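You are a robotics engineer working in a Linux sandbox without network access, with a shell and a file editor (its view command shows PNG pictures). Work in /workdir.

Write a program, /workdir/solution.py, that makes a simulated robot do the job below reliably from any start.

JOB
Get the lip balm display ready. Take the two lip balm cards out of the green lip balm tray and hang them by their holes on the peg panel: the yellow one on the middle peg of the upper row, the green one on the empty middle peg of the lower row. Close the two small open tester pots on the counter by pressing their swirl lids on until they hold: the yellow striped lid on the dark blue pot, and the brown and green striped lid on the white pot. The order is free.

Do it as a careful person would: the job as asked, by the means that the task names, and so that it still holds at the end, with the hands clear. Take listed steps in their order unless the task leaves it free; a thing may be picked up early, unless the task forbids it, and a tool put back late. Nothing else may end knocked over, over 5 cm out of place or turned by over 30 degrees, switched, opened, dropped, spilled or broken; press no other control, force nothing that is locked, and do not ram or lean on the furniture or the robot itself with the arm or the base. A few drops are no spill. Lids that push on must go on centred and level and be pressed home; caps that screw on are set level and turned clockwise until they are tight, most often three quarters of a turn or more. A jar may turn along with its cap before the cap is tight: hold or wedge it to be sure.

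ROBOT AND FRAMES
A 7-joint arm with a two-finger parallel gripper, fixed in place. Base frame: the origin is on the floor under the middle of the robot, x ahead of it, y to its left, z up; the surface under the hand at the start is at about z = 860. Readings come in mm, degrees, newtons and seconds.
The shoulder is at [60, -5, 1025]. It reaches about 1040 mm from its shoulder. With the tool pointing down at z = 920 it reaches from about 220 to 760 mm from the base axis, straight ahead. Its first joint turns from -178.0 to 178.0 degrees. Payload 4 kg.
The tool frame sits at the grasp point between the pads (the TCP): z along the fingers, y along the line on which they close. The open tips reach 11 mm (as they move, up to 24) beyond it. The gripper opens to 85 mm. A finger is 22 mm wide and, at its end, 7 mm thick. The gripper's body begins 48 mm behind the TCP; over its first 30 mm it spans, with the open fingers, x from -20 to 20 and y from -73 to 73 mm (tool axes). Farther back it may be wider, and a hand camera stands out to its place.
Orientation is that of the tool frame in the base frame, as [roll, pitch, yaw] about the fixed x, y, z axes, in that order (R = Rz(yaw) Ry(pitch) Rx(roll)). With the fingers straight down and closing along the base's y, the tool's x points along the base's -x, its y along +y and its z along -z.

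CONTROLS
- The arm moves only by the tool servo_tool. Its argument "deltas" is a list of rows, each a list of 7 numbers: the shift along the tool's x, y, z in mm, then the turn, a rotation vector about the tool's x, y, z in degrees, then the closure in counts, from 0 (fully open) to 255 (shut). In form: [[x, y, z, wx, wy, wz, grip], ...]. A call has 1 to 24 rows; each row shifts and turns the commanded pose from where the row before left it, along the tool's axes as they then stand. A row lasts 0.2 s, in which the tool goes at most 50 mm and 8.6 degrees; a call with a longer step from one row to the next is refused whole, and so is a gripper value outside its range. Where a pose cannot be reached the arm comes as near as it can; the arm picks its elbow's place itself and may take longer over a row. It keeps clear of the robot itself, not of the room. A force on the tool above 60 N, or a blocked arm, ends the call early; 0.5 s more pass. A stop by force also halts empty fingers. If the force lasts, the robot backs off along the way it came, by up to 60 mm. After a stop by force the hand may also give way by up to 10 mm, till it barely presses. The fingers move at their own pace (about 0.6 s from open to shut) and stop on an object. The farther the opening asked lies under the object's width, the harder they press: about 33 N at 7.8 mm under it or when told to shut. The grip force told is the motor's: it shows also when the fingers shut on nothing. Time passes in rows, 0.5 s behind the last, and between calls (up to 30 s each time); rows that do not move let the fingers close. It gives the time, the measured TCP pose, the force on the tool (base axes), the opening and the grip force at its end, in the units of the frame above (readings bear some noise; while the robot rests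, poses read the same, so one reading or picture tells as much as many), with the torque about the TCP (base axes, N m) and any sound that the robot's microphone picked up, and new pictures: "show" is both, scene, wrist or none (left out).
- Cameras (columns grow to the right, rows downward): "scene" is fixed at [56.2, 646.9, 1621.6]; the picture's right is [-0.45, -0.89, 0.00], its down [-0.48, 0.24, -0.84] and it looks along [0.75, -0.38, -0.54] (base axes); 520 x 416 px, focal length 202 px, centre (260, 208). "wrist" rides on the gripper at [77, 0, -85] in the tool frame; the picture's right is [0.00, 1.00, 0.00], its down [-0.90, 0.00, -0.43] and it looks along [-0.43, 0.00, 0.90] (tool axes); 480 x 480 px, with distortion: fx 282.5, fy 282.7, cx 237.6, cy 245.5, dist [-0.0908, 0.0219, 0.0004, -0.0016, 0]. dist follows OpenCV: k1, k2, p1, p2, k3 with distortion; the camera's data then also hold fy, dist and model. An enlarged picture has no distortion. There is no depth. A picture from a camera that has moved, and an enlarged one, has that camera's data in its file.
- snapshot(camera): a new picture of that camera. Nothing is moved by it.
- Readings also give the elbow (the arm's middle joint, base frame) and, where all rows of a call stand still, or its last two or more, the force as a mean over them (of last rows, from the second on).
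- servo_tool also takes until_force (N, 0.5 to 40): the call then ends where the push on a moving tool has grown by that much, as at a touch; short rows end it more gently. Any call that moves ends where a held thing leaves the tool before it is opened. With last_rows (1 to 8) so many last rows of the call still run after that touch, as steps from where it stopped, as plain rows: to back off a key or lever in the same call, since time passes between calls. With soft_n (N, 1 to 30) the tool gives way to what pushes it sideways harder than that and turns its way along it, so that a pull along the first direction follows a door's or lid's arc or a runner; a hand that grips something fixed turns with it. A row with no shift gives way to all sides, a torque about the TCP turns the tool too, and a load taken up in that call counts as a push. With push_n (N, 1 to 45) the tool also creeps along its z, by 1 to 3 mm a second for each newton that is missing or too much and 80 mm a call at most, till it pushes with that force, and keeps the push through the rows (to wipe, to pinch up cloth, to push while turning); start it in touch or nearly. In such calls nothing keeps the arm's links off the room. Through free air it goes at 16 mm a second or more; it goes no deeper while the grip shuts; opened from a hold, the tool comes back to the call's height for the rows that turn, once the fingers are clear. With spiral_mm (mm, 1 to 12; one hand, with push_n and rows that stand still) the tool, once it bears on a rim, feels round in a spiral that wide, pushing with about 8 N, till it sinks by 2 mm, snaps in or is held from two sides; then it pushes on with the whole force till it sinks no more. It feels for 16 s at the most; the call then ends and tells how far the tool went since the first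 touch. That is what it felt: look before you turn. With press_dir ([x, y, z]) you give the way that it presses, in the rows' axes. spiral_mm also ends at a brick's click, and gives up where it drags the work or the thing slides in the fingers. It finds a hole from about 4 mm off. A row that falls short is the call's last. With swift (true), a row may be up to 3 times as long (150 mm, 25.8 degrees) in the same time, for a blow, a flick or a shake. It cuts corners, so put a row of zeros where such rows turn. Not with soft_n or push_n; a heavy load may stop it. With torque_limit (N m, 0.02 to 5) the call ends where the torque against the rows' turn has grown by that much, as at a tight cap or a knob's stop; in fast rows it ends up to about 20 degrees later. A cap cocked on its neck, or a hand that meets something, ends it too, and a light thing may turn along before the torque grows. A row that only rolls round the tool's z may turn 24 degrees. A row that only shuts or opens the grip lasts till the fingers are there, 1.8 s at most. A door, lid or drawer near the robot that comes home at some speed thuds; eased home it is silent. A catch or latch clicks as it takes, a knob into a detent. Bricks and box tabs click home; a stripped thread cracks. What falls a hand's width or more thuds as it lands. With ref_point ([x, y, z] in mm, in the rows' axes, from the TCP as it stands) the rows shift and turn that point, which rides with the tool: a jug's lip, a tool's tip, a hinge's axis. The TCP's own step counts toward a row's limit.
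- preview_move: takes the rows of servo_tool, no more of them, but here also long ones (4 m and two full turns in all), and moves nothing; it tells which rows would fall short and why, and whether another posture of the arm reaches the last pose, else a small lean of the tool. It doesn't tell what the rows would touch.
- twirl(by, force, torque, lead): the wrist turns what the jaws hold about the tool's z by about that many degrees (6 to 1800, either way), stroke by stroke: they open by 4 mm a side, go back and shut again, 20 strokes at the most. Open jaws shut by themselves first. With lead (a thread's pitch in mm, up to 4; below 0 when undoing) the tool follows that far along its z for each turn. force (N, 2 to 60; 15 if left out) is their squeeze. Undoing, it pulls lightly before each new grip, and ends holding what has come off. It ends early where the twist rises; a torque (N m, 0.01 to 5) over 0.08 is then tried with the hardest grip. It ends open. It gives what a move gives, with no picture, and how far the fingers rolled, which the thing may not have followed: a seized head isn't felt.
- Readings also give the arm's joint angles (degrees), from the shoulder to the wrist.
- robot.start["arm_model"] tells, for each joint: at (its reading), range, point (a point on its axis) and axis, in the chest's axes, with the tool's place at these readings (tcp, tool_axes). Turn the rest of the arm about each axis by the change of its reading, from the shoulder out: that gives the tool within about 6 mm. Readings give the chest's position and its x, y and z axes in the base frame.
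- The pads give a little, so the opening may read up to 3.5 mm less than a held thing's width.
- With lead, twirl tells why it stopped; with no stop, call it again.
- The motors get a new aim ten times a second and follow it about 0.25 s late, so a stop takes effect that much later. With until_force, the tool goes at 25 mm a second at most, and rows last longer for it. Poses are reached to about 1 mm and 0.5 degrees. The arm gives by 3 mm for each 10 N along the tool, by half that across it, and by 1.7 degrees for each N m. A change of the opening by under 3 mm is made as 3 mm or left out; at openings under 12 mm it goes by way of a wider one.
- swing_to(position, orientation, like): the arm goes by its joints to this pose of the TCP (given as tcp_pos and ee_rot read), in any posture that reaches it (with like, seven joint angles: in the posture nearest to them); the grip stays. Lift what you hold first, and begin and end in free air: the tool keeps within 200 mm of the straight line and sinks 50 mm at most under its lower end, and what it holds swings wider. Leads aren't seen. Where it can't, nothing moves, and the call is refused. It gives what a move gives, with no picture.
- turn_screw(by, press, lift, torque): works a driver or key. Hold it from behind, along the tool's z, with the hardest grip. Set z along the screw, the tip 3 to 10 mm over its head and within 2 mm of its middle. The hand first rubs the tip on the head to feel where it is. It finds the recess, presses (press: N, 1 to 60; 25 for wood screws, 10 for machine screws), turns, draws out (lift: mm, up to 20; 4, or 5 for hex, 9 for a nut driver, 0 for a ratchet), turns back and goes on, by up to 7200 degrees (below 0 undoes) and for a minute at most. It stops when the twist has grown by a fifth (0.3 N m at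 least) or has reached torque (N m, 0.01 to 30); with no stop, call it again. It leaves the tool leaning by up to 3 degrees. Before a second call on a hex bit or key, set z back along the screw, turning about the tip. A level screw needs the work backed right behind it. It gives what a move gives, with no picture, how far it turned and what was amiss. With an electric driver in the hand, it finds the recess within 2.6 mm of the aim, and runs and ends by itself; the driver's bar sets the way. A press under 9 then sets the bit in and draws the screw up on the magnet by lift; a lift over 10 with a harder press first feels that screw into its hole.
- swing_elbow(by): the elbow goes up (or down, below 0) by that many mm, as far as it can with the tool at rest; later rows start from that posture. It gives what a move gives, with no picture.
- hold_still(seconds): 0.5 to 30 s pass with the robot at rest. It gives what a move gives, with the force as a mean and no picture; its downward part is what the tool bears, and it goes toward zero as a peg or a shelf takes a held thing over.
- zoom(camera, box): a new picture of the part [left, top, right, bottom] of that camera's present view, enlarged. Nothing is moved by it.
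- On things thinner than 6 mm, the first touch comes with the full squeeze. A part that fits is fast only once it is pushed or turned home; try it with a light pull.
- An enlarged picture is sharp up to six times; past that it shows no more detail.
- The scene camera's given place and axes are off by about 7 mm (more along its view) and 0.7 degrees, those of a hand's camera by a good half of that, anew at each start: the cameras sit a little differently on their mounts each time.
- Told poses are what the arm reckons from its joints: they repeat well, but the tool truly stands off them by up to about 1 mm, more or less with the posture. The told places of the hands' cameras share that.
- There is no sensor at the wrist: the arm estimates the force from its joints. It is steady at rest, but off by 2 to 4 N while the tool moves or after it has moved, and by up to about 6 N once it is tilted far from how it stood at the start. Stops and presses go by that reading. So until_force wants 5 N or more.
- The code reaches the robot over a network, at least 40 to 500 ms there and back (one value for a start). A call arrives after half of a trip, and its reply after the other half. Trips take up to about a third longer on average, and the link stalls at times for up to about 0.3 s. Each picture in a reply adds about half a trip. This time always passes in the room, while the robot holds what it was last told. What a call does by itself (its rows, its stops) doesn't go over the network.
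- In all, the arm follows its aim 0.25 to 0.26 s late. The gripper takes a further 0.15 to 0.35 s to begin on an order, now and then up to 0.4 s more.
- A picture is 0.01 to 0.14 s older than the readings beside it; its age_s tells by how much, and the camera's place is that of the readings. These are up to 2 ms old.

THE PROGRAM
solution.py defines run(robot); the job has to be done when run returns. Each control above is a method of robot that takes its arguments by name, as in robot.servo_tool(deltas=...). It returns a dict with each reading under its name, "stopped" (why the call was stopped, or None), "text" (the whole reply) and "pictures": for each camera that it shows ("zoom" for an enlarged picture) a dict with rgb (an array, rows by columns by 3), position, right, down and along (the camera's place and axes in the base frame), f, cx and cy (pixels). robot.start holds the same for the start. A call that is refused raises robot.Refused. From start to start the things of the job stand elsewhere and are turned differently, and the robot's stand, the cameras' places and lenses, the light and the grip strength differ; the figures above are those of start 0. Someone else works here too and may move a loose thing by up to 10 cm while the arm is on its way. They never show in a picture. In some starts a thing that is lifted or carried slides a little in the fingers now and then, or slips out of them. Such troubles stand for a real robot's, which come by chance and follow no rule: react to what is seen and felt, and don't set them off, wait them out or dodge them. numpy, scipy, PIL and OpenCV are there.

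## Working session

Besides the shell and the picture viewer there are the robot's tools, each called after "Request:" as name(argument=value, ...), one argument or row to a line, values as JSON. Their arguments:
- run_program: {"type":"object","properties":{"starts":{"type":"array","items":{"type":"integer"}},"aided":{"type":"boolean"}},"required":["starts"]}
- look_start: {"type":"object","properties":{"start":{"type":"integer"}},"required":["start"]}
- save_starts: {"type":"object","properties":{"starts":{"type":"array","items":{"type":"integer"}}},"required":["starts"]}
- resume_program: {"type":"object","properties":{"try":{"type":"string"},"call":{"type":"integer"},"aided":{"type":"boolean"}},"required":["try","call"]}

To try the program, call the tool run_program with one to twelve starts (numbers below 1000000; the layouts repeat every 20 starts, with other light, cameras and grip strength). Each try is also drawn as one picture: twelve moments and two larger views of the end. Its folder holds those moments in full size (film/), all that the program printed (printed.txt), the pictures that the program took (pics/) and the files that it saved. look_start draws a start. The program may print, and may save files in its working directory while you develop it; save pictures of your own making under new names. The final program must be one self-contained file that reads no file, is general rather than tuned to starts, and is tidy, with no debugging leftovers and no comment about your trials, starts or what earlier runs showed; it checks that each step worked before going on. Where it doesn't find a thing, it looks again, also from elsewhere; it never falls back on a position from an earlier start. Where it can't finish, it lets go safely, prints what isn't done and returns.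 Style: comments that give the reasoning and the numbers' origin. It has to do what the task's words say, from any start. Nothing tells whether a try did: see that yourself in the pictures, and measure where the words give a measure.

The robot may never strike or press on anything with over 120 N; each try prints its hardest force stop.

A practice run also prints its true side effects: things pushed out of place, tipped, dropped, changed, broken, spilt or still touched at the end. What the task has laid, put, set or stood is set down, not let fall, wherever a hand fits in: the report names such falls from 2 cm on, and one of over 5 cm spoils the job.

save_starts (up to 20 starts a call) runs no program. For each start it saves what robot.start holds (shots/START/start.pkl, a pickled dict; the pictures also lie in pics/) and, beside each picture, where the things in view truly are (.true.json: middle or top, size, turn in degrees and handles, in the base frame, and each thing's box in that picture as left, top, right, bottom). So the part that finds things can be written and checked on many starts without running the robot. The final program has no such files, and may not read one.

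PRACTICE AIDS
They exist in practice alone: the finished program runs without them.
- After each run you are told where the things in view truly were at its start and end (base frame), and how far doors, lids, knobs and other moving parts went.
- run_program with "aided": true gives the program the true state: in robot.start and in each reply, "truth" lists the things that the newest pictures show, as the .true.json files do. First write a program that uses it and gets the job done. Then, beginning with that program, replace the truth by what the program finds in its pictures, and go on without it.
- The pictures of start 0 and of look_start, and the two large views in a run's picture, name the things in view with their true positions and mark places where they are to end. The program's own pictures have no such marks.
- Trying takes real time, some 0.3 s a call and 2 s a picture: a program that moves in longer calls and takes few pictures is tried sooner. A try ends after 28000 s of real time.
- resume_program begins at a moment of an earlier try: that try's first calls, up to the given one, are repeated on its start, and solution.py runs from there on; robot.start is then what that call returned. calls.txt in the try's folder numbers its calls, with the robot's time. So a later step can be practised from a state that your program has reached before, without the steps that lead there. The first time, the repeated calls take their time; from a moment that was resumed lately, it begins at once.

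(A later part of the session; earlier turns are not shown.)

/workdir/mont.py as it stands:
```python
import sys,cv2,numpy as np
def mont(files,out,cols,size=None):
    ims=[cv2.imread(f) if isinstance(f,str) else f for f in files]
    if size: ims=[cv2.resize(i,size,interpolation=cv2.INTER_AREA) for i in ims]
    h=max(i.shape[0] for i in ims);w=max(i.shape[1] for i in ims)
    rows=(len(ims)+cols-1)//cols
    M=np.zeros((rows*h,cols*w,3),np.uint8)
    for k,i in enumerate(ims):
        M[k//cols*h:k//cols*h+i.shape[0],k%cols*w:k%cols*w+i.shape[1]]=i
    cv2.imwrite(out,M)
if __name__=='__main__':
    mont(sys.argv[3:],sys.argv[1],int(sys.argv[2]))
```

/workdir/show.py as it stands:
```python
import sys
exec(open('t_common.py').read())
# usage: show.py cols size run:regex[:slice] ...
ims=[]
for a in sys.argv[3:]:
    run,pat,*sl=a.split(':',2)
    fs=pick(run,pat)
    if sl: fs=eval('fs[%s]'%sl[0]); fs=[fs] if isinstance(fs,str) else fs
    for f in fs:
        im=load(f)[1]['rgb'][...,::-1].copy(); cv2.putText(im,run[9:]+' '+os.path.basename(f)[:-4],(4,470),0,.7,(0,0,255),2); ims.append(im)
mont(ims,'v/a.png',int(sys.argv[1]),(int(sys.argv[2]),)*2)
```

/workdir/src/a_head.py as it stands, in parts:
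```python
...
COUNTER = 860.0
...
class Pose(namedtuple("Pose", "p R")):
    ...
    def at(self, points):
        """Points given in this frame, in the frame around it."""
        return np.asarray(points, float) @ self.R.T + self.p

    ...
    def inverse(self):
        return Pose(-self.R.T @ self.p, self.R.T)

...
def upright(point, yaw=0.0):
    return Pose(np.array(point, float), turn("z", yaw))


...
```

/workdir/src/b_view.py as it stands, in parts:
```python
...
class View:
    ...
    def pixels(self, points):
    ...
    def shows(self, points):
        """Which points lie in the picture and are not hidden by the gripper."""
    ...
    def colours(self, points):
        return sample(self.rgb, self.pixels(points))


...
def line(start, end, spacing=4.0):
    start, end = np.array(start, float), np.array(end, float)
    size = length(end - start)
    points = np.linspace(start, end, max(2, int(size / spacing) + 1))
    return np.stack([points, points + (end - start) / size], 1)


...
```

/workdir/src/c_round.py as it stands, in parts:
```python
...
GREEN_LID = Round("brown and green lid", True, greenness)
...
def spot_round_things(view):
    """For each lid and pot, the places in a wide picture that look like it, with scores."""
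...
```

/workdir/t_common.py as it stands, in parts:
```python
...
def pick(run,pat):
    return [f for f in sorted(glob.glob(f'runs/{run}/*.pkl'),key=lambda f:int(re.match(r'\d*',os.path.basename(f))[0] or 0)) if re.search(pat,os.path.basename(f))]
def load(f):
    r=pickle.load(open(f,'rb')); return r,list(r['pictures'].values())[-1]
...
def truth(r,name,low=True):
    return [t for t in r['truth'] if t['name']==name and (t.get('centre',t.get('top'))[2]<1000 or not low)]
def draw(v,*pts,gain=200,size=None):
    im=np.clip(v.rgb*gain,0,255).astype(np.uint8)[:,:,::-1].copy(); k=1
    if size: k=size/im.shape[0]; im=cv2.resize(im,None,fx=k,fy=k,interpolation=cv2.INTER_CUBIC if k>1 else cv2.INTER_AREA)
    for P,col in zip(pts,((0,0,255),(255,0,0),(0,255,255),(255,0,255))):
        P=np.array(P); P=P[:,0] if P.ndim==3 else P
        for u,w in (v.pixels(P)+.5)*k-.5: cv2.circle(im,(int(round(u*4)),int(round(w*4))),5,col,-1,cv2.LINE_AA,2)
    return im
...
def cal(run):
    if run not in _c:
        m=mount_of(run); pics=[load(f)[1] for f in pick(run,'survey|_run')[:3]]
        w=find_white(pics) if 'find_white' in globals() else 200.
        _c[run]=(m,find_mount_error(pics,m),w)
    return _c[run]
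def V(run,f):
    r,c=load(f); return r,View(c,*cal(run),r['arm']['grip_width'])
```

```bash
cd /workdir && python3 - <<'E'
exec(open('t_common.py').read())
T={}
for run in sorted(glob.glob('runs/027_*'))+sorted(glob.glob('runs/020_*')):
    run=os.path.basename(run); seen={}
    for f in pick(run,'survey|panel|look_down|cardlook')[:8]:
        r,c=load(f)
        for t in r['truth']:
            seen.setdefault(t['name']+(' (hung)' if 'lip balm' in t['name'] and t.get('centre',t.get('top'))[2]>1000 else ''),t)
    pg=seen['upper middle peg']; P=upright([*pg['top'][:2],0],pg['yaw']+90)*upright([-68,0,0])
    for n,t in seen.items():
        T.setdefault(n,[]).append((P.inverse().at(t.get('centre',t.get('top'))),t.get('size'),t.get('yaw',0)-pg['yaw']))
    T.setdefault('BASE',[]).append((P.inverse().at([0,0,0]),None,0))
for n,L in T.items():
    a=np.array([l[0] for l in L]); print(f'{n:32s}',len(L),a.min(0).round().astype(int).tolist(),a.max(0).round().astype(int).tolist(),L[0][1])
E
python3 show.py 3 480 027_start106:survey:0:3 027_start106:find_panel:0:1 027_start106:holds
```

```text
lemon lip balm                   18 [-372, 177, 880] [-202, 225, 880] [90.0, 125.0, 33.0]
upper middle peg                 18 [68, 0, 1360] [68, 0, 1360] [6.0, 136.0]
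mint lip balm                    18 [-372, 75, 880] [-202, 123, 880] [90.0, 125.0, 33.0]
lower middle peg                 18 [45, 0, 1180] [45, 1, 1180] [6.0, 90.0]
lemon lip balm tester            18 [-611, 35, 866] [-399, 203, 866] [32.0, 32.0, 13.0]
mint lip balm tester             18 [-609, -122, 866] [-391, 25, 866] [32.0, 32.0, 13.0]
clear key                        16 [-344, -410, 898] [-344, -410, 898] None
void key                         18 [-344, -350, 898] [-344, -350, 898] None
price checker switch             18 [-344, -272, 899] [-344, -272, 899] None
mint swirl lid                   18 [-491, -160, 873] [-490, -160, 873] [32.0, 32.0, 27.0]
print key                        14 [-251, -645, 933] [-251, -645, 933] None
label printer lid                10 [-152, -610, 950] [-152, -610, 950] None
lip balm tray                    18 [-372, 70, 890] [-202, 118, 890] [320.0, 150.0, 60.0]
returns bin                      18 [-142, -100, 902] [28, -52, 902] [170.0, 200.0, 85.0]
lemon swirl lid                  18 [-490, 220, 873] [-490, 220, 873] [32.0, 32.0, 27.0]
top stock chest drawer           10 [-307, 130, 744] [-306, 130, 744] None
memo pad                         18 [-190, 461, 926] [-177, 465, 926] [80.0, 125.0, 12.0]
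memo pad box                     18 [-178, 478, 916] [-177, 478, 916] [160.0, 109.0, 112.0]
sealed pencil tin                8 [-174, 461, 1185] [-173, 461, 1185] [72.0, 192.0, 23.0]
lemon lip balm (hung)            18 [18, -1, 1127] [64, 221, 1307] [90.0, 125.0, 33.0]
second stock chest drawer        10 [-307, 130, 608] [-306, 130, 608] None
mint lip balm (hung)             16 [22, -220, 1127] [64, 1, 1307] [90.0, 125.0, 33.0]
BASE                             18 [-850, -210, 0] [-800, -110, 0] None
label printer                    3 [-190, -610, 895] [-190, -610, 895] [120.0, 200.0, 70.0]
```

View /workdir/v/a.png

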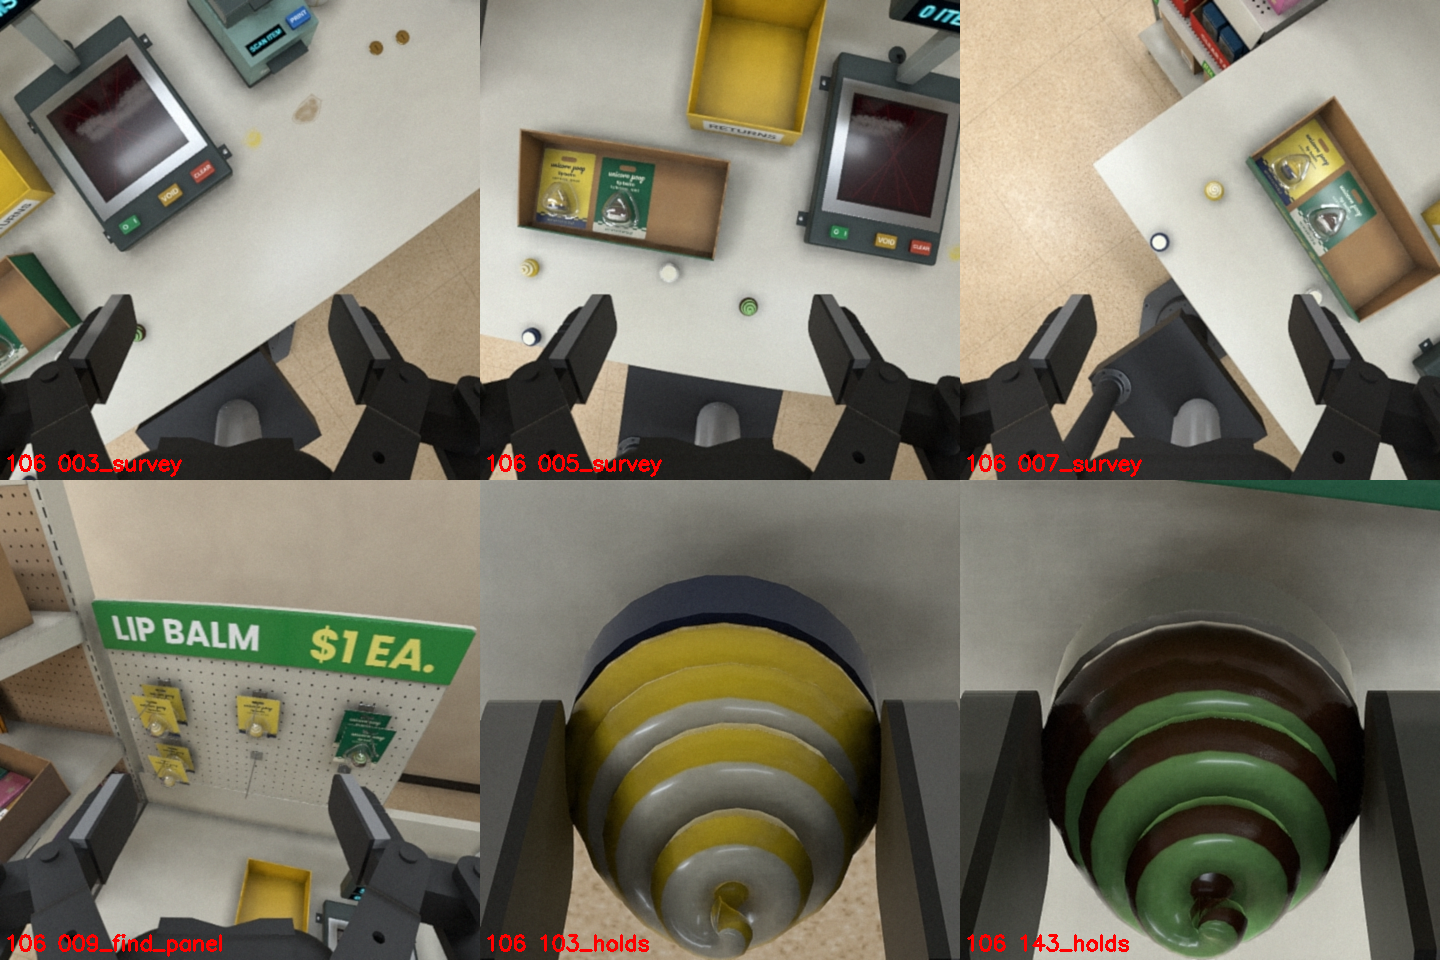

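```bash
cd /workdir && for s in 102 104; do grep -B8 -A5 "failed: hang" runs/027_start$s/log.txt | cut -c1-150; done; for s in 100 101 102 103 104 105 106 107; do echo $s $(grep -E "^ slot" runs/027_start$s/log.txt | sed 's/ slot//; s/  */ /g'); done
```

```text
 peg [ 677.3 -451.8 1188.8] 0.826923076923077
  41 look_down servo t74.1 p[532.9, -218.8, 1015.7] r[179.8, -25.2, -24.9] F[0.2, -1.0, -1.0] w65.1 g0.1 q[-29, 15, -5, 101, 3, 39, -3]   
  42 look_down snapshot
 card [ 563.8 -231.7  864. ] [ 0.7 -0.7  0. ] [-0. -0.  1.] 1.0
  43 pick servo t76.4 p[532.8, -218.9, 1015.5] r[179.8, -25.2, -25.0] F[0.4, -0.9, -1.1] w62.4 g0.1 q[-29, 15, -5, 101, 3, 39, -3]   
  44 pick servo t78.8 p[539.3, -207.5, 943.0] r[180.0, -0.1, -43.8] F[0.8, -2.1, 0.4] w62.4 g0.0 q[-24, 34, 0, 80, 0, 67, -20]   
  45 pick snapshot
 card [ 566.5 -233.3  864.1] [ 0.7 -0.7 -0.1] [ 0.1 -0.1  1. ] 0.1
failed: hang the green card it was not where it had been seen
  46 run servo t80.6 p[539.1, -207.5, 942.8] r[180.0, -0.1, -43.7] F[0.9, -2.3, 0.1] w62.4 g0.2 q[-24, 34, 0, 80, 0, 67, -20]   
  47 look_down servo t83.3 p[532.4, -218.6, 1016.0] r[179.9, -25.2, -24.9] F[0.0, 0.2, -1.1] w62.4 g0.1 q[-28, 15, -4, 101, 2, 39, -2]   
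  48 look_down snapshot
 card [ 586.  -199.8  863.7] [ 0.7 -0.7  0. ] [-0.  0.  1.] 1.0
  49 pick servo t85.2 p[532.3, -218.6, 1015.9] r[180.0, -25.1, -25.0] F[0.2, 0.2, -1.2] w62.4 g0.2 q[-28, 15, -4, 101, 2, 39, -2]   
 peg [ 801.1  109.5 1185. ] 0.717948717948718
  41 look_down servo t67.2 p[530.6, 175.2, 1014.4] r[180.0, -25.0, 20.5] F[-0.8, 1.0, 0.0] w65.6 g0.1 q[15, 13, -6, 104, 2, 38, -2]   
  42 look_down snapshot
 card [562.5 185.4 860.7] [ 1.  0. -0.] [0. 0. 1.] 1.0
  43 pick servo t69.1 p[530.6, 175.2, 1014.5] r[180.0, -25.0, 20.5] F[-0.9, 0.8, 0.0] w61.6 g0.0 q[15, 13, -6, 104, 2, 38, -2]   
  44 pick servo t71.5 p[529.6, 185.1, 939.1] r[180.0, 0.6, 0.8] F[-0.5, 0.6, 0.3] w61.6 g0.0 q[20, 32, -2, 83, 1, 66, -21]   
  45 pick snapshot
 card [555.6 161.8 871.7] [ 1.   0.  -0.1] [0.1 0.1 1. ] 0.54
failed: hang the green card it was not where it had been seen
  46 run servo t72.8 p[529.5, 185.0, 939.5] r[180.0, 0.5, 0.8] F[-0.4, 0.6, 0.0] w61.6 g0.0 q[20, 32, -2, 83, 1, 65, -21]   
  47 look_down servo t75.5 p[530.2, 175.7, 1015.4] r[180.0, -25.3, 20.3] F[0.0, 0.5, 0.6] w61.6 g0.0 q[15, 12, -6, 104, 3, 38, -3]   
  48 look_down snapshot
 card [555.9 155.7 860.7] [ 1.  0. -0.] [ 0. -0.  1.] 1.0
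  49 pick servo t76.9 p[530.3, 175.8, 1015.1] r[180.0, -25.3, 20.3] F[0.0, 0.5, 0.6] w61.6 g0.1 q[15, 12, -6, 104, 3, 38, -3]   
100 [ 2.1 -1.2 14.2] [34.6 -0.3 26.4] [-0.8 0.4 -8.7] [35.5 -0.1 26.2] [ 0.5 2. 11.3] [34.2 -0.2 25.8] [ 0.2 -0.2 -6.5] [34.3 0.6 26.2]
101 [1.4 0.4 9.1] [35.3 -1.2 30.3] [-0.3 0.2 -6.8] [35.5 -1. 29.6] [ 1.2 -0.7 9.3] [35.1 -1.1 29.7] [ 0.1 0.8 -6.9] [35.3 -0.7 29.4]
102 [ 0.7 -0.7 12.6] [32.6 -1.8 28.4] [-0.8 0.1 -7.1] [35.7 -0.6 25.5] [ 0.6 -0.2 11.8] [34.6 -0. 25.8] [ 0.2 -0.1 -7.3] [34.3 -0.1 26. ]
103 [-0.7 0.5 11.1] [31.4 -1.4 29.1] [ 1.4 0.8 -5.4] [34.9 -0.4 24.9] [-0.9 1.5 12.2] [36.2 -0.5 25.4] [ 0.5 0.6 -6.5] [36.4 -0.1 25.3]
104 [ 0.6 0.7 12.9] [35.8 0.1 26.6] [-0.4 0.7 -7.8] [35.8 -0.2 26.2] [ 0.9 -1. 9. ] [34.8 0.3 28.6] [-0.2 1.2 -7.5] [34.8 -0.1 28.8]
105 [ 0.8 -0. 9.1] [32.8 -0.3 31. ] [-0.2 0.7 -6.1] [35.2 0. 28. ] [ 0.5 0.5 11. ] [36.4 -0.1 26.5] [-0. -0.3 -6.5] [35.8 0.1 26.2]
106 [ 6.4 2.8 13.6] [41.2 -1.1 29.2] [ 0.1 0.5 -6.8] [41.7 -1.6 28.7] [ 2.7 2.3 10. ] [36.4 -1.1 29.6] [ 0.3 0.1 -6.9] [36.6 -0.6 29.2]
107 [ 2.5 -1.3 12.7] [34.5 -0.5 27.9] [-1.1 0.6 -6.8] [35.3 -0.1 27.5] [-0.1 -0.3 10.6] [34.8 0.1 26.8] [ 0.4 -0. -7.2] [35. 0.4 26.9]
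```

Request:
run_program(
  starts=[3,6,8,24,27,32],
  aided=true,
)

```text
start 3: the program ran to its end; ended at 628 s after 336 calls; force stops 0; side effects: none; picture: runs/028_start3/film.png
truly, at the start (base frame, mm): lemon lip balm middle [648.0, 337.0, 880.0], turned -89.0 degrees; upper middle peg top [918.0, 160.0, 1360.0], turned -90.0 degrees; mint lip balm middle [648.0, 235.0, 880.0], turned -89.0 degrees; lower middle peg top [895.0, 160.0, 1180.0], turned -90.0 degrees; lemon lip balm tester middle [304.0, 339.0, 866.0], turned -153.0 degrees; mint lip balm tester middle [333.0, 162.0, 866.0], turned 135.0 degrees; price checker switch middle [506.0, -112.0, 899.0], turned to 12.0 degrees (shut -12.0, open 12.0); void key middle [506.0, -190.0, 898.0], slid to -0.0 (shut 0.0, open 3.0); clear key middle [506.0, -250.0, 898.0], slid to -0.0 (shut 0.0, open 3.0); mint swirl lid middle [360.0, 0.0, 873.0], turned -90.0 degrees; lip balm tray middle [648.0, 230.0, 890.0], turned -90.0 degrees; label printer lid middle [698.0, -450.0, 950.0], turned to -0.0 degrees (shut 0.0, open 110.0)
truly, at the end (base frame, mm): lemon lip balm middle [884.0, 160.0, 1307.0], turned -89.0 degrees; upper middle peg top [918.0, 160.0, 1360.0], turned -90.0 degrees; mint lip balm middle [878.0, 159.0, 1127.0], turned -74.0 degrees; lower middle peg top [895.0, 160.0, 1180.0], turned -90.0 degrees; lemon lip balm tester middle [304.0, 339.0, 866.0], turned -153.0 degrees; mint lip balm tester middle [333.0, 162.0, 866.0], turned 135.0 degrees; price checker switch middle [506.0, -112.0, 899.0], turned to 12.0 degrees (shut -12.0, open 12.0); mint swirl lid middle [360.0, 0.0, 873.0], turned -90.0 degrees; void key middle [506.0, -190.0, 898.0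], slid to -0.0 (shut 0.0, open 3.0); clear key middle [506.0, -250.0, 898.0], slid to -0.0 (shut 0.0, open 3.0); lip balm tray middle [648.0, 230.0, 890.0], turned -90.0 degrees
truly, parts that move: price checker switch turns from -12 (shut) to 12 (open) degrees: 12 at the start, 12 to 12 on the way, 12 at the end; void key slides from 0 (shut) to 3 (open) mm: -0 at the start, -0 to -0 on the way, -0 at the end; clear key slides from 0 (shut) to 3 (open) mm: -0 at the start, -0 to -0 on the way, -0 at the end; label printer lid turns from 0 (shut) to 110 (open) degrees: -0 at the start, -0 to -0 on the way, -0 at the end; print key slides from 0 (shut) to 3 (open) mm: -0 at the start, -0 to -0 on the way, -0 at the end; second stock chest drawer slides from 0 (shut) to 615 (open) mm: 0 at the start, 0 to 0 on the way, 0 at the end; cash box lid turns from 0 (shut) to 105 (open) degrees: -0 at the start, -0 to -0 on the way, -0 at the end
failed: hang the green card it was not found
failed: hang the green card it was not found
failed: hang the green card it was not found
done: close the dark blue pot
failed: close the white pot the brown and green lid was not found
failed: close the white pot the brown and green lid was not found
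failed: close the white pot the brown and green lid was not found
failed: close the white pot the brown and green lid was not found
 calls 336 t 627.9

start 6: the program ran to its end; ended at 174 s after 111 calls; force stops 0; side effects: none; picture: runs/028_start6/film.png
truly, at the start (base frame, mm): lemon lip balm middle [504.0, 337.0, 880.0], turned -89.0 degrees; upper middle peg top [918.0, 160.0, 1360.0], turned -90.0 degrees; mint lip balm middle [504.0, 235.0, 880.0], turned -89.0 degrees; lower middle peg top [895.0, 160.0, 1180.0], turned -90.0 degrees; lemon lip balm tester middle [239.0, 363.0, 866.0], turned 146.0 degrees; mint lip balm tester middle [395.0, 139.0, 866.0], turned 71.0 degrees; mint swirl lid middle [360.0, 0.0, 873.0], turned -90.0 degrees; price checker switch middle [506.0, -112.0, 899.0], turned to 12.0 degrees (shut -12.0, open 12.0); void key middle [506.0, -190.0, 898.0], slid to -0.0 (shut 0.0, open 3.0); clear key middle [506.0, -250.0, 898.0], slid to -0.0 (shut 0.0, open 3.0); lip balm tray middle [504.0, 230.0, 890.0], turned -90.0 degrees
truly, at the end (base frame, mm): lemon lip balm middle [760.0, 192.0, 877.0], turned -89.0 degrees; upper middle peg top [918.0, 160.0, 1360.0], turned -90.0 degrees; mint lip balm middle [856.0, 160.0, 1127.0], turned -89.0 degrees; lower middle peg top [895.0, 160.0, 1180.0], turned -90.0 degrees; lemon lip balm tester middle [239.0, 363.0, 866.0], turned 146.0 degrees; mint lip balm tester middle [395.0, 139.0, 866.0], turned 71.0 degrees; price checker switch middle [506.0, -112.0, 899.0], turned to 12.0 degrees (shut -12.0, open 12.0); mint swirl lid middle [360.0, 0.0, 873.0], turned -90.0 degrees; void key middle [506.0, -190.0, 898.0], slid to -0.0 (shut 0.0,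 open 3.0); clear key middle [506.0, -250.0, 898.0], slid to -0.0 (shut 0.0, open 3.0); lip balm tray middle [504.0, 230.0, 890.0], turned -90.0 degrees; returns bin middle [736.0, 56.0, 902.0], turned -90.0 degrees
truly, parts that move: price checker switch turns from -12 (shut) to 12 (open) degrees: 12 at the start, 12 to 12 on the way, 12 at the end; void key slides from 0 (shut) to 3 (open) mm: -0 at the start, -0 to -0 on the way, -0 at the end; clear key slides from 0 (shut) to 3 (open) mm: -0 at the start, -0 to -0 on the way, -0 at the end; print key slides from 0 (shut) to 3 (open) mm: -0 at the start, -0 to -0 on the way, -0 at the end; second stock chest drawer slides from 0 (shut) to 615 (open) mm: 0 at the start, 0 to 0 on the way, 0 at the end; label printer lid turns from 0 (shut) to 110 (open) degrees: -0 at the start, -0 to -0 on the way, -0 at the end; third stock chest drawer slides from 0 (shut) to 615 (open) mm: 0 at the start, 0 to 0 on the way, 0 at the end
e dark blue pot a place that it had to look at is out of reach
failed: close the dark blue pot a place that it had to look at is out of reach
failed: close the dark blue pot a place that it had to look at is out of reach
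failed: close the dark blue pot a place that it had to look at is out of reach
failed: close the white pot a place that it had to look at is out of reach
failed: close the white pot a place that it had to look at is out of reach
failed: close the white pot a place that it had to look at is out of reach
failed: close the white pot a place that it had to look at is out of reach
 calls 111 t 174.0

start 8: the program ran to its end; ended at 333 s after 217 calls; force stops 0; side effects: none; picture: runs/028_start8/film.png
truly, at the start (base frame, mm): lemon lip balm middle [641.0, -52.0, 880.0], turned -134.0 degrees; upper middle peg top [762.0, -465.0, 1360.0], turned -135.0 degrees; mint lip balm middle [569.0, -124.0, 880.0], turned -134.0 degrees; lower middle peg top [746.0, -449.0, 1180.0], turned -135.0 degrees; lemon lip balm tester middle [485.0, -31.0, 866.0], turned 176.0 degrees; mint lip balm tester middle [404.0, -120.0, 866.0], turned 96.0 degrees; lemon swirl lid middle [523.0, 85.0, 873.0], turned -135.0 degrees; mint swirl lid middle [255.0, -184.0, 873.0], turned -135.0 degrees; lip balm tray middle [566.0, -127.0, 890.0], turned -135.0 degrees
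truly, at the end (base frame, mm): lemon lip balm middle [719.0, -421.0, 1307.0], turned -136.0 degrees; mint lip balm middle [626.0, -235.0, 910.0], turned -135.0 degrees; lower middle peg top [746.0, -449.0, 1180.0], turned -135.0 degrees; mint lip balm tester middle [406.0, -121.0, 866.0], turned 96.0 degrees; lemon swirl lid middle [486.0, -31.0, 883.0], turned -149.0 degrees; mint swirl lid middle [406.0, -121.0, 883.0], turned -111.0 degrees; lip balm tray middle [566.0, -127.0, 890.0], turned -135.0 degrees
truly, parts that move: void key slides from 0 (shut) to 3 (open) mm: -0 at the start, -0 to -0 on the way, -0 at the end; price checker switch turns from -12 (shut) to 12 (open) degrees: 12 at the start, 12 to 12 on the way, 12 at the end; clear key slides from 0 (shut) to 3 (open) mm: -0 at the start, -0 to -0 on the way, -0 at the end; top stock chest drawer slides from 0 (shut) to 615 (open) mm: 0 at the start, 0 to 0 on the way, 0 at the end; second stock chest drawer slides from 0 (shut) to 615 (open) mm: 0 at the start, 0 to 0 on the way, 0 at the end; third stock chest drawer slides from 0 (shut) to 615 (open) mm: 0 at the start, 0 to 0 on the way, 0 at the end; left counter cupboard door turns from 0 (shut) to 108 (open) degrees: 0 at the start, 0 to 0 on the way, 0 at the end
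dropped: hang the yellow card
done: hang the yellow card
dropped: hang the green card
failed: hang the green card it was not found
failed: hang the green card it was not found
failed: hang the green card it was not found
done: close the dark blue pot
done: close the white pot
 calls 217 t 333.1

start 24: the program ran to its end; ended at 302 s after 165 calls; force stops 0; side effects: none; picture: runs/028_start24/film.png
truly, at the start (base frame, mm): lemon lip balm middle [563.0, 287.0, 880.0], turned -89.0 degrees; upper middle peg top [868.0, 110.0, 1360.0], turned -90.0 degrees; mint lip balm middle [563.0, 185.0, 880.0], turned -89.0 degrees; lower middle peg top [845.0, 110.0, 1180.0], turned -90.0 degrees; lemon lip balm tester middle [401.0, 203.0, 866.0], turned 87.0 degrees; mint lip balm tester middle [350.0, 135.0, 866.0], turned 81.0 degrees; price checker switch middle [456.0, -162.0, 899.0], turned to 12.0 degrees (shut -12.0, open 12.0); void key middle [456.0, -240.0, 898.0], slid to -0.0 (shut 0.0, open 3.0); clear key middle [456.0, -300.0, 898.0], slid to -0.0 (shut 0.0, open 3.0); mint swirl lid middle [310.0, -50.0, 873.0], turned -90.0 degrees; lip balm tray middle [563.0, 180.0, 890.0], turned -90.0 degrees; returns bin middle [793.0, 10.0, 902.0], turned -90.0 degrees; mint lip balm middle [864.0, -110.0, 1307.0], turned -90.0 degrees
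truly, at the end (base frame, mm): lemon lip balm middle [836.0, 110.0, 1307.0], turned -92.0 degrees; upper middle peg top [868.0, 110.0, 1360.0], turned -90.0 degrees; mint lip balm middle [838.0, 110.0, 1127.0], turned -95.0 degrees; lower middle peg top [845.0, 110.0, 1180.0], turned -90.0 degrees; lemon lip balm tester middle [395.0, 203.0, 866.0], turned 80.0 degrees; mint lip balm tester middle [350.0, 135.0, 866.0], turned 81.0 degrees; price checker switch middle [456.0, -162.0, 899.0], turned to 12.0 degrees (shut -12.0, open 12.0); mint swirl lid middle [310.0, -50.0, 873.0], turned -90.0 degrees; void key middle [456.0, -240.0, 898.0], slid to -0.0 (shut 0.0, open 3.0); lemon swirl lid middle [395.0, 203.0, 883.0], turned -107.0 degrees; lip balm tray middle [563.0, 180.0, 890.0], turned -90.0 degrees; mint lip balm middle [864.0, -110.0, 1307.0], turned -90.0 degrees; clear key middle [456.0, -300.0, 898.0], slid to -0.0 (shut 0.0, open 3.0)
truly, parts that move: price checker switch turns from -12 (shut) to 12 (open) degrees: 12 at the start, 12 to 12 on the way, 12 at the end; void key slides from 0 (shut) to 3 (open) mm: -0 at the start, -0 to -0 on the way, -0 at the end; clear key slides from 0 (shut) to 3 (open) mm: -0 at the start, -0 to -0 on the way, -0 at the end; label printer lid turns from 0 (shut) to 110 (open) degrees: -0 at the start, -0 to -0 on the way, -0 at the end; print key slides from 0 (shut) to 3 (open) mm: -0 at the start, -0 to -0 on the way, -0 at the end
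the arm was blocked (hand on something outside); the commanded pose is now the measured one)
failed: close the white pot the arm did not get through (stopped in row 10: the arm was blocked (hand on something outside); the commanded pose is now the measured one)
failed: close the white pot the arm did not get through (stopped in row 10: the arm was blocked (hand on something outside); the commanded pose is now the measured one)
failed: close the white pot the arm did not get through (stopped in row 10: the arm was blocked (hand on something outside); the commanded pose is now the measured one)
 calls 165 t 301.9

start 27: the program ran to its end; ended at 229 s after 141 calls; force stops 0; side effects: none; picture: runs/028_start27/film.png
truly, at the start (base frame, mm): lemon lip balm middle [573.0, 337.0, 880.0], turned -89.0 degrees; upper middle peg top [868.0, 160.0, 1360.0], turned -90.0 degrees; mint lip balm middle [573.0, 235.0, 880.0], turned -89.0 degrees; lower middle peg top [845.0, 160.0, 1180.0], turned -90.0 degrees; lemon lip balm tester middle [335.0, 327.0, 866.0], turned 34.0 degrees; mint lip balm tester middle [335.0, 117.0, 866.0], turned 71.0 degrees; price checker switch middle [456.0, -112.0, 899.0], turned to 12.0 degrees (shut -12.0, open 12.0); void key middle [456.0, -190.0, 898.0], slid to -0.0 (shut 0.0, open 3.0); clear key middle [456.0, -250.0, 898.0], slid to -0.0 (shut 0.0, open 3.0); mint swirl lid middle [310.0, 0.0, 873.0], turned -90.0 degrees; mint lip balm middle [864.0, -60.0, 1307.0], turned -90.0 degrees; lip balm tray middle [573.0, 230.0, 890.0], turned -90.0 degrees; returns bin middle [803.0, 60.0, 902.0], turned -90.0 degrees; label printer lid middle [648.0, -450.0, 950.0], turned to -0.0 degrees (shut 0.0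, open 110.0); label printer middle [610.0, -450.0, 895.0], turned -90.0 degrees
truly, at the end (base frame, mm): lemon lip balm middle [830.0, 160.0, 1307.0], turned -91.0 degrees; upper middle peg top [868.0, 160.0, 1360.0], turned -90.0 degrees; mint lip balm middle [832.0, 160.0, 1127.0], turned -90.0 degrees; lower middle peg top [845.0, 160.0, 1180.0], turned -90.0 degrees; lemon lip balm tester middle [334.0, 327.0, 866.0], turned 34.0 degrees; mint lip balm tester middle [336.0, 116.0, 866.0], turned 71.0 degrees; price checker switch middle [456.0, -112.0, 899.0], turned to 12.0 degrees (shut -12.0, open 12.0); void key middle [456.0, -190.0, 898.0], slid to -0.0 (shut 0.0, open 3.0); mint swirl lid middle [336.0, 116.0, 883.0], turned -67.0 degrees; clear key middle [456.0, -250.0, 898.0], slid to -0.0 (shut 0.0, open 3.0); lip balm tray middle [573.0, 230.0, 890.0], turned -90.0 degrees; mint lip balm middle [864.0, -60.0, 1307.0], turned -90.0 degrees
truly, parts that move: price checker switch turns from -12 (shut) to 12 (open) degrees: 12 at the start, 12 to 12 on the way, 12 at the end; void key slides from 0 (shut) to 3 (open) mm: -0 at the start, -0 to -0 on the way, -0 at the end; clear key slides from 0 (shut) to 3 (open) mm: -0 at the start, -0 to -0 on the way, -0 at the end; label printer lid turns from 0 (shut) to 110 (open) degrees: -0 at the start, -0 to -0 on the way, -0 at the end; print key slides from 0 (shut) to 3 (open) mm: -0 at the start, -0 to -0 on the way, -0 at the end
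done: hang the yellow card
done: hang the green card
done: close the dark blue pot
done: close the white pot
 calls 141 t 228.7

start 32: the program ran to its end; ended at 182 s after 133 calls; force stops 0; side effects: none; picture: runs/028_start32/film.png
truly, at the start (base frame, mm): lemon lip balm middle [549.0, -72.0, 880.0], turned -134.0 degrees; upper middle peg top [727.0, -501.0, 1360.0], turned -135.0 degrees; mint lip balm middle [477.0, -144.0, 880.0], turned -134.0 degrees; lower middle peg top [711.0, -484.0, 1180.0], turned -135.0 degrees; lemon lip balm tester middle [320.0, -3.0, 866.0], turned 19.0 degrees; mint lip balm tester middle [294.0, -71.0, 866.0], turned 55.0 degrees; lemon swirl lid middle [488.0, 49.0, 873.0], turned -135.0 degrees; lip balm tray middle [473.0, -148.0, 890.0], turned -135.0 degrees; mint swirl lid middle [219.0, -219.0, 873.0], turned -135.0 degrees
truly, at the end (base frame, mm): lemon lip balm middle [704.0, -476.0, 1307.0], turned -136.0 degrees; upper middle peg top [727.0, -501.0, 1360.0], turned -135.0 degrees; mint lip balm middle [698.0, -471.0, 1127.0], turned -136.0 degrees; lower middle peg top [711.0, -484.0, 1180.0], turned -135.0 degrees; lemon lip balm tester middle [320.0, -3.0, 866.0], turned 19.0 degrees; mint lip balm tester middle [294.0, -72.0, 866.0], turned 56.0 degrees; lemon swirl lid middle [320.0, -3.0, 883.0], turned -142.0 degrees; lip balm tray middle [473.0, -148.0, 890.0], turned -135.0 degrees; mint swirl lid middle [294.0, -72.0, 883.0], turned -96.0 degrees; sealed pencil tin middle [882.0, -4.0, 1185.0], turned -141.0 degrees
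truly, parts that move: price checker switch turns from -12 (shut) to 12 (open) degrees: 12 at the start, 12 to 12 on the way, 12 at the end; void key slides from 0 (shut) to 3 (open) mm: -0 at the start, -0 to -0 on the way, -0 at the end; top stock chest drawer slides from 0 (shut) to 615 (open) mm: 0 at the start, 0 to 0 on the way, 0 at the end; second stock chest drawer slides from 0 (shut) to 615 (open) mm: 0 at the start, 0 to 0 on the way, 0 at the end; third stock chest drawer slides from 0 (shut) to 615 (open) mm: 0 at the start, 0 to 0 on the way, 0 at the end; left counter cupboard door turns from 0 (shut) to 108 (open) degrees: 0 at the start, 0 to 0 on the way, 0 at the end
done: hang the yellow card
done: hang the green card
done: close the dark blue pot
done: close the white pot
 calls 133 t 181.7
```

```bash
cd /workdir && for s in 3 6 8 24 27 32; do echo == $s; grep -E "left the|HEARD|^dropped|^failed|^ hangs" runs/028_start$s/log.txt | grep -v snap | cut -c1-200 | sed 's/q\[[^]]*\]//; s/F\[[^]]*\]//' | uniq | head -12; done; grep -B3 -m1 "blocked" runs/028_start24/log.txt | cut -c1-200;  grep -B22 -m1 "^dropped" runs/028_start6/log.txt | cut -c1-140 | tail -9
```

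```text
== 3
 hangs 43.71387484642344 1.4332083058668843 -10.68290288178764
  54 thread servo t85.4 p[826.1, 159.9, 1112.1] r[-176.3, -70.7, -2.5]  w41.3 g0.0  stopped in row 7: the held thing left the tool; the commanded pose i
dropped: hang the green card
failed: hang the green card it was not found
failed: close the white pot the brown and green lid was not found
== 6
  27 thread servo t44.0 p[695.4, 188.7, 1281.9] r[-179.9, -45.8, 0.1]  w41.6 g0.2  stopped in row 13: the held thing left the tool; the commanded pose is
dropped: hang the yellow card
failed: hang the yellow card it was not where it had been seen
 hangs 15.689703938474509 0.7333097934246666 -9.644562130459008
failed: close the dark blue pot a place that it had to look at is out of reach
failed: close the white pot a place that it had to look at is out of reach
== 8
  27 thread servo t45.0 p[621.0, -106.7, 1061.0] r[-180.0, -13.5, -44.2]  w41.6 g0.0  stopped in row 5: the held thing left the tool; the commanded pose 
dropped: hang the yellow card
 hangs 16.13898626990874 2.726730487870242 -10.713428058015097
  71 thread servo t109.4 p[594.3, -227.1, 1070.5] r[-179.9, -28.9, -44.7]  w41.6 g0.1  stopped in row 7: the held thing left the tool; the commanded po
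dropped: hang the green card
failed: hang the green card it was not found
== 24
 hangs 42.61755932832 1.0771874182943293 -8.131363348978311
failed: hang the green card it was not where it had been seen
 hangs 46.221689543553794 1.1907704048808512 -8.886359671774699
dropped: close the dark blue pot
failed: close the dark blue pot a place that it had to look at is out of reach
failed: close the white pot the arm did not get through (stopped in row 10: the arm was blocked (hand on something outside); the commanded pose is now the measured one)
== 27
 hangs 45.5435455802708 2.146147402177519 -11.490944239237706
 hangs 47.61530158967821 1.3106166704756106 -12.425103778123685
== 32
 hangs 42.73412200327084 3.7470347675798337 -9.348690892310287
 hangs 34.76444793395751 3.507642354385297 -9.463060784454001
 round brown and green lid [ 439.9 -328.6  860. ] 0.2 None
  132 locate zoom
 round brown and green lid [ 546.  -442.5  860. ] 0.47 None
  133 look_down servo t233.2 p[654.0, -299.6, 988.8] r[-173.8, -22.3, -28.4] F[-1.6, 0.3, -3.5] w52.5 g0.0 q[-17, 37, 24, 72, -28, 54, 20] stopped in row 10: the arm was blocked (hand on something out
  22 pick snapshot
 card [505.7 337.7 864.3] [1. 0. 0.] [-0.  0.  1.] 1.0
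  23 pick servo t38.6 p[470.6, 337.4, 892.1] r[179.7, 0.0, 0.9] F[-0.4, -1.3, 0.8] w61.9 g0.0 q[38, 38, -2, 82, 2, 61, -40]   
  24 pick snapshot
 card [505.2 337.8 864.4] [1. 0. 0.] [-0. -0.  1.] 1.0
  25 pick servo t39.7 p[469.5, 337.3, 887.3] r[179.7, 0.0, 0.9] F[-0.5, -1.8, 0.4] w61.9 g0.0 q[38, 38, -2, 82, 2, 60, -40]   
  26 pick servo t40.9 p[470.3, 337.0, 888.4] r[-179.8, 0.0, 0.9] F[-0.9, -0.6, 0.9] w46.4 g9.7 q[38, 38, -2, 82, 1, 60, -39]   
  27 thread servo t44.0 p[695.4, 188.7, 1281.9] r[-179.9, -45.8, 0.1] F[-2.8, 0.2, -3.0] w41.6 g0.2 q[28, 21, 6, 55, 16, 62, -25] stopped in
dropped: hang the yellow card
```

```bash
cd /workdir && grep -E "^ round brown" runs/028_start3/log.txt | head -8;  grep -E "^ round brown" runs/028_start24/log.txt | head -5; grep -B12 -A3 -m1 "^dropped" runs/028_start24/log.txt | cut -c1-130;  grep -B5 -m1 "not where" runs/028_start6/log.txt | cut -c1-160; python3 - <<'E'
exec(open('t_common.py').read())
for run in ('028_start3','028_start24'):
    for f in pick(run,'survey')[:3]:
        r,v=V(run,f); print(run,[(round(s,2),p[:2].round().tolist()) for s,p in spot_round_things(v)[GREEN_LID][:3]])
for run,n in (('028_start6','lemon lip balm'),('028_start8','mint lip balm')):
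    print(truth(load(pick(run,'survey')[-2])[0],n))
E
python3 show.py 4 360 028_start6:survey:4 028_start6:look_down:1 028_start8:survey:6 028_start24:_run:0
```

```text
 round brown and green lid [ 524.4 -136.7  860. ] 0.25 None
 round brown and green lid [ 493.4 -106.4  860. ] 0.4 None
 round brown and green lid [ 524.9 -136.9  860. ] 0.23 None
 round brown and green lid [ 524.6 -136.7  860. ] 0.28 None
 round brown and green lid [ 523.3 -137.5  860. ] 0.38 None
 round brown and green lid [ 523.5 -135.7  860. ] 0.4 None
 round brown and green lid [ 526.7 -134.9  860. ] 0.35 None
 round brown and green lid [ 526.8 -137.1  860. ] 0.4 None
 round brown and green lid [ 439.9 -328.6  860. ] 0.2 None
 round brown and green lid [ 546.  -442.5  860. ] 0.47 None
 round brown and green lid [ 545.8 -443.8  860. ] 0.35 None
 round brown and green lid [ 439.2 -327.2  860. ] 0.28 None
 round brown and green lid [ 439.7 -327.9  860. ] 0.28 None
  92 press_from_above servo t158.4 p[400.3, 203.7, 930.4] r[-179.7, -0.1, 30.9] F[-0.2, 5.2, -1.4] w0.0 g32.7 q[34, 19, 5, 106, -2
  93 press_from_above servo t160.3 p[400.1, 203.4, 921.7] r[-179.7, 0.0, 30.9] F[-1.9, 2.1, -1.0] w0.0 g32.8 q[34, 20, 5, 107, -2,
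  94 push servo t161.7 p[400.6, 204.1, 921.5] r[-179.7, -0.2, 30.9] F[-2.5, 1.3, 5.0] w0.0 g31.3 q[34, 20, 5, 107, -2, 53, 3]   
  95 push servo t163.0 p[400.8, 204.4, 921.3] r[-179.7, -0.4, 30.9] F[-3.1, 1.1, 13.0] w0.0 g31.6 q[34, 20, 5, 107, -2, 53, 3]   
  96 push servo t164.3 p[401.7, 205.2, 921.1] r[-179.7, -0.6, 30.9] F[-2.2, 2.0, 18.1] w0.0 g31.0 q[34, 20, 5, 107, -2, 52, 3]   
  97 push servo t165.6 p[401.8, 205.0, 920.5] r[-179.7, -0.6, 30.9] F[-3.0, 0.8, 24.3] w0.0 g31.0 q[34, 20, 5, 107, -2, 52, 3]  HE
  98 push servo t166.9 p[400.6, 204.4, 921.6] r[-179.7, -0.1, 30.9] F[1.3, 1.8, -1.3] w0.0 g32.9 q[34, 20, 5, 107, -2, 53, 3]   
  99 press_from_above servo t168.0 p[400.1, 204.1, 931.3] r[-179.7, -0.1, 30.9] F[-1.7, 3.7, -0.3] w0.0 g32.8 q[34, 19, 5, 106, -2
  100 press_from_above servo t169.7 p[400.2, 204.2, 931.6] r[-179.7, -0.1, 30.9] F[-1.6, 3.8, -0.4] w51.4 g0.2 q[34, 19, 5, 106, -
  101 press_from_above servo t171.9 p[400.2, 203.8, 896.4] r[-179.7, 0.0, 30.9] F[-1.3, 2.9, 0.6] w51.4 g0.1 q[34, 22, 4, 109, -3,
  102 press_from_above servo t174.2 p[400.3, 204.0, 897.2] r[-179.7, -0.1, 30.9] F[-1.1, 2.6, 0.9] w31.4 g40.3 q[34, 22, 4, 109, -
  103 holds servo t175.5 p[399.9, 203.9, 909.8] r[-179.7, -0.1, 30.9] F[-1.9, 1.7, -0.3] w31.4 g0.2 q[34, 21, 4, 108, -2, 51, 3]  
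dropped: close the dark blue pot
  104 run servo t177.2 p[400.0, 203.9, 909.6] r[-179.7, -0.1, 30.9] F[-1.9, 1.5, -0.4] w65.1 g0.1 q[34, 21, 4, 108, -2, 51, 3]   
  105 run snapshot
  106 run servo t179.1 p[399.6, 204.0, 970.2] r[-179.7, -0.2, 31.0] F[-1.9, 2.6, -1.9] w65.1 g0.1 q[34, 16, 4, 102, -2, 62, 2]   
  41 pick servo t65.6 p[731.8, 186.8, 1016.2] r[179.8, -25.0, 15.7] F[-1.4, -1.4, 0.0] w62.4 g0.0 q[19, 38, 7, 63, -6, 54, 4]   
  42 pick servo t68.4 p[725.7, 193.1, 937.1] r[179.2, -2.3, 1.7] F[-0.8, -1.4, 0.4] w62.4 g0.0 q[21, 61, 22, 26, -18, 92, -10]   
  43 pick snapshot
 card [761.9 192.1 860.1] [1. 0. 0.] [-0.  0.  1.] 1.0
  44 pick servo t70.9 p[726.8, 192.7, 910.1] r[179.3, -2.5, 1.7] F[-0.3, -0.6, 0.8] w62.4 g0.4 q[22, 61, 21, 31, -18, 87, -9] stopped in row 4: the force on the
failed: hang the yellow card it was not where it had been seen
028_start3 [(0.08, [513.0, -102.0]), (0.05, [627.0, -524.0]), (0.03, [627.0, -442.0])]
028_start3 [(0.09, [506.0, -126.0]), (0.07, [360.0, -2.0])]
028_start3 [(0.02, [655.0, 203.0]), (0.02, [655.0, 269.0]), (0.02, [579.0, 241.0])]
028_start24 [(0.17, [312.0, -46.0]), (0.08, [734.0, -314.0]), (0.06, [736.0, -136.0])]
028_start24 [(0.19, [309.0, -47.0]), (0.07, [407.0, 199.0]), (0.06, [523.0, -123.0])]
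028_start24 [(0.11, [490.0, 330.0]), (0.09, [490.0, 272.0]), (0.07, [488.0, 216.0])]
[{'name': 'lemon lip balm', 'centre': [760.0, 192.0, 877.0], 'size': [90.0, 125.0, 33.0], 'yaw': -89.0, 'tilt': 0, 'foot_top_z': [860.0, 893.0]}]
[{'name': 'mint lip balm', 'centre': [626.0, -235.0, 910.0], 'size': [90.0, 125.0, 33.0], 'yaw': -135.0, 'tilt': 35, 'foot_top_z': [860.0, 959.0]}]
```

View /workdir/v/a.png

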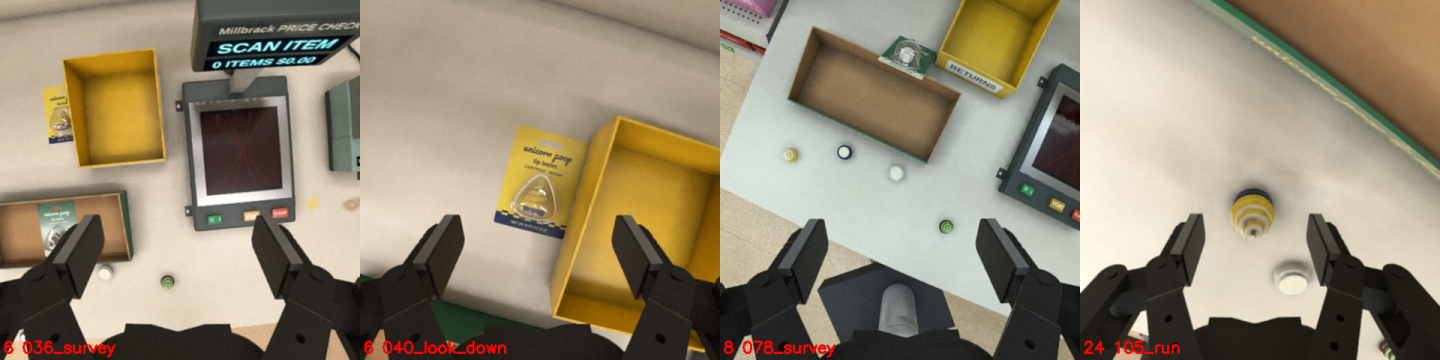

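```bash
cd /workdir && python3 - <<'E'
exec(open('t_common.py').read())
run='028_start3'; ims=[]; print(cal(run)[2])
for f in pick(run,'survey')[:2]+pick(run,'survey|look_down')[-14:]:
    r,v=V(run,f); p=np.array([360,0,870.])
    if v.shows(p):
        print(f[-18:],[(round(s,2),q[:2].round().tolist()) for s,q in spot_round_things(v)[GREEN_LID][:3]],v.colours(p[None])[0],v.colours(p[None]+[-30,0,0])[0])
        u,w=v.pixels(p).astype(int); im=np.pad(load(f)[1]['rgb'],((40,40),(40,40),(0,0)))[w:w+80,u:u+80,::-1]; ims.append(cv2.resize(im,(200,200),interpolation=cv2.INTER_CUBIC))
mont(ims[:7],'v/a.png',7,(200,200))
E
```

```text
[255. 254. 222.]
rt3/005_survey.pkl [(0.09, [506.0, -126.0]), (0.07, [360.0, -2.0])] [0.65 0.77 0.54] [0.96 0.93 0.93]
/305_look_down.pkl [(0.14, [525.0, -127.0]), (0.02, [359.0, -1.0]), (0.02, [575.0, 77.0])] [0.55 0.69 0.46] [0.94 0.89 0.87]
rt3/314_survey.pkl [(0.11, [496.0, -119.0]), (0.02, [362.0, -1.0])] [0.45 0.54 0.34] [0.87 0.83 0.81]
rt3/323_survey.pkl [(0.07, [513.0, -110.0]), (0.04, [623.0, -542.0]), (0.03, [359.0, -2.0])] [0.61 0.75 0.51] [0.93 0.88 0.87]
rt3/325_survey.pkl [(0.05, [360.0, -1.0]), (0.05, [518.0, -131.0]), (0.0, [578.0, -85.0])] [0.5  0.62 0.39] [0.94 0.9  0.91]
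/331_look_down.pkl [(0.11, [524.0, -128.0]), (0.01, [360.0, -2.0]), (0.0, [574.0, 76.0])] [0.54 0.67 0.45] [0.91 0.86 0.85]
```

View /workdir/v/a.png

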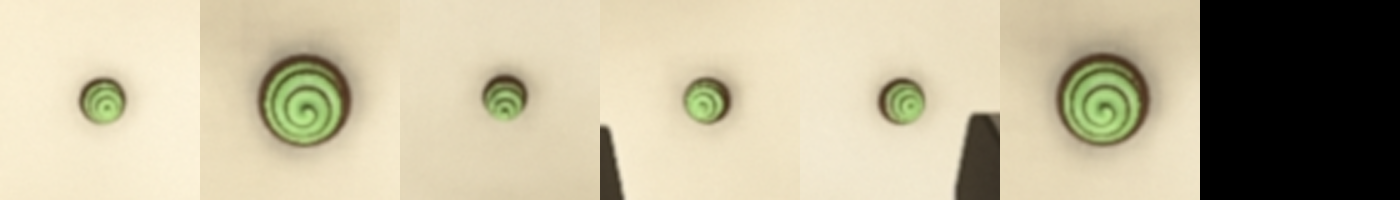

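```bash
cd /workdir && ls runs/028_start6/film | head -20 | tr '\n' ' '; cat > t11.py <<'E'
exec(open('t_common.py').read())
def box(x0,x1,y0,y1,z0,z1=None):
    z1=z0 if z1 is None else z1
    c=[[x0,y0,z0],[x0,y1,z0],[x1,y1,z1],[x1,y0,z1]]
    return np.concatenate([line(a,b,8) for a,b in zip(c,c[1:]+c[:1])])
run='028_start6'; P=upright([850,160,COUNTER]); ims=[]
tray=upright([504,230,COUNTER]); bin_=upright([734,60,COUNTER])
for f in [pick(run,'survey')[i] for i in (1,4,2)]+pick(run,'find_panel')[:1]+pick('028_start6','look_down')[:1]+pick(run,'survey')[3:4]:
    r,v=V(run,f)
    ims.append(draw(v,np.r_[tray.at(box(-75,75,-160,160,25,60)),bin_.at(box(-85,85,-100,100,85))],P.at(np.r_[box(-380,-100,-445,-235,40),box(-120,-60,-450,-230,260)]),P.at(np.r_[box(-625,136,-700,350,0),box(-330,136,400,410,300)]),size=480))
mont(ims,'v/a.png',3,(480,480))
E
python3 t11.py
```

```text
00_0s.png 01_16s.png 02_33s.png 03_44s.png 04_57s.png 05_76s.png 06_87s.png 07_106s.png 08_119s.png 09_135s.png 10_159s.png 11_174s.png 
```

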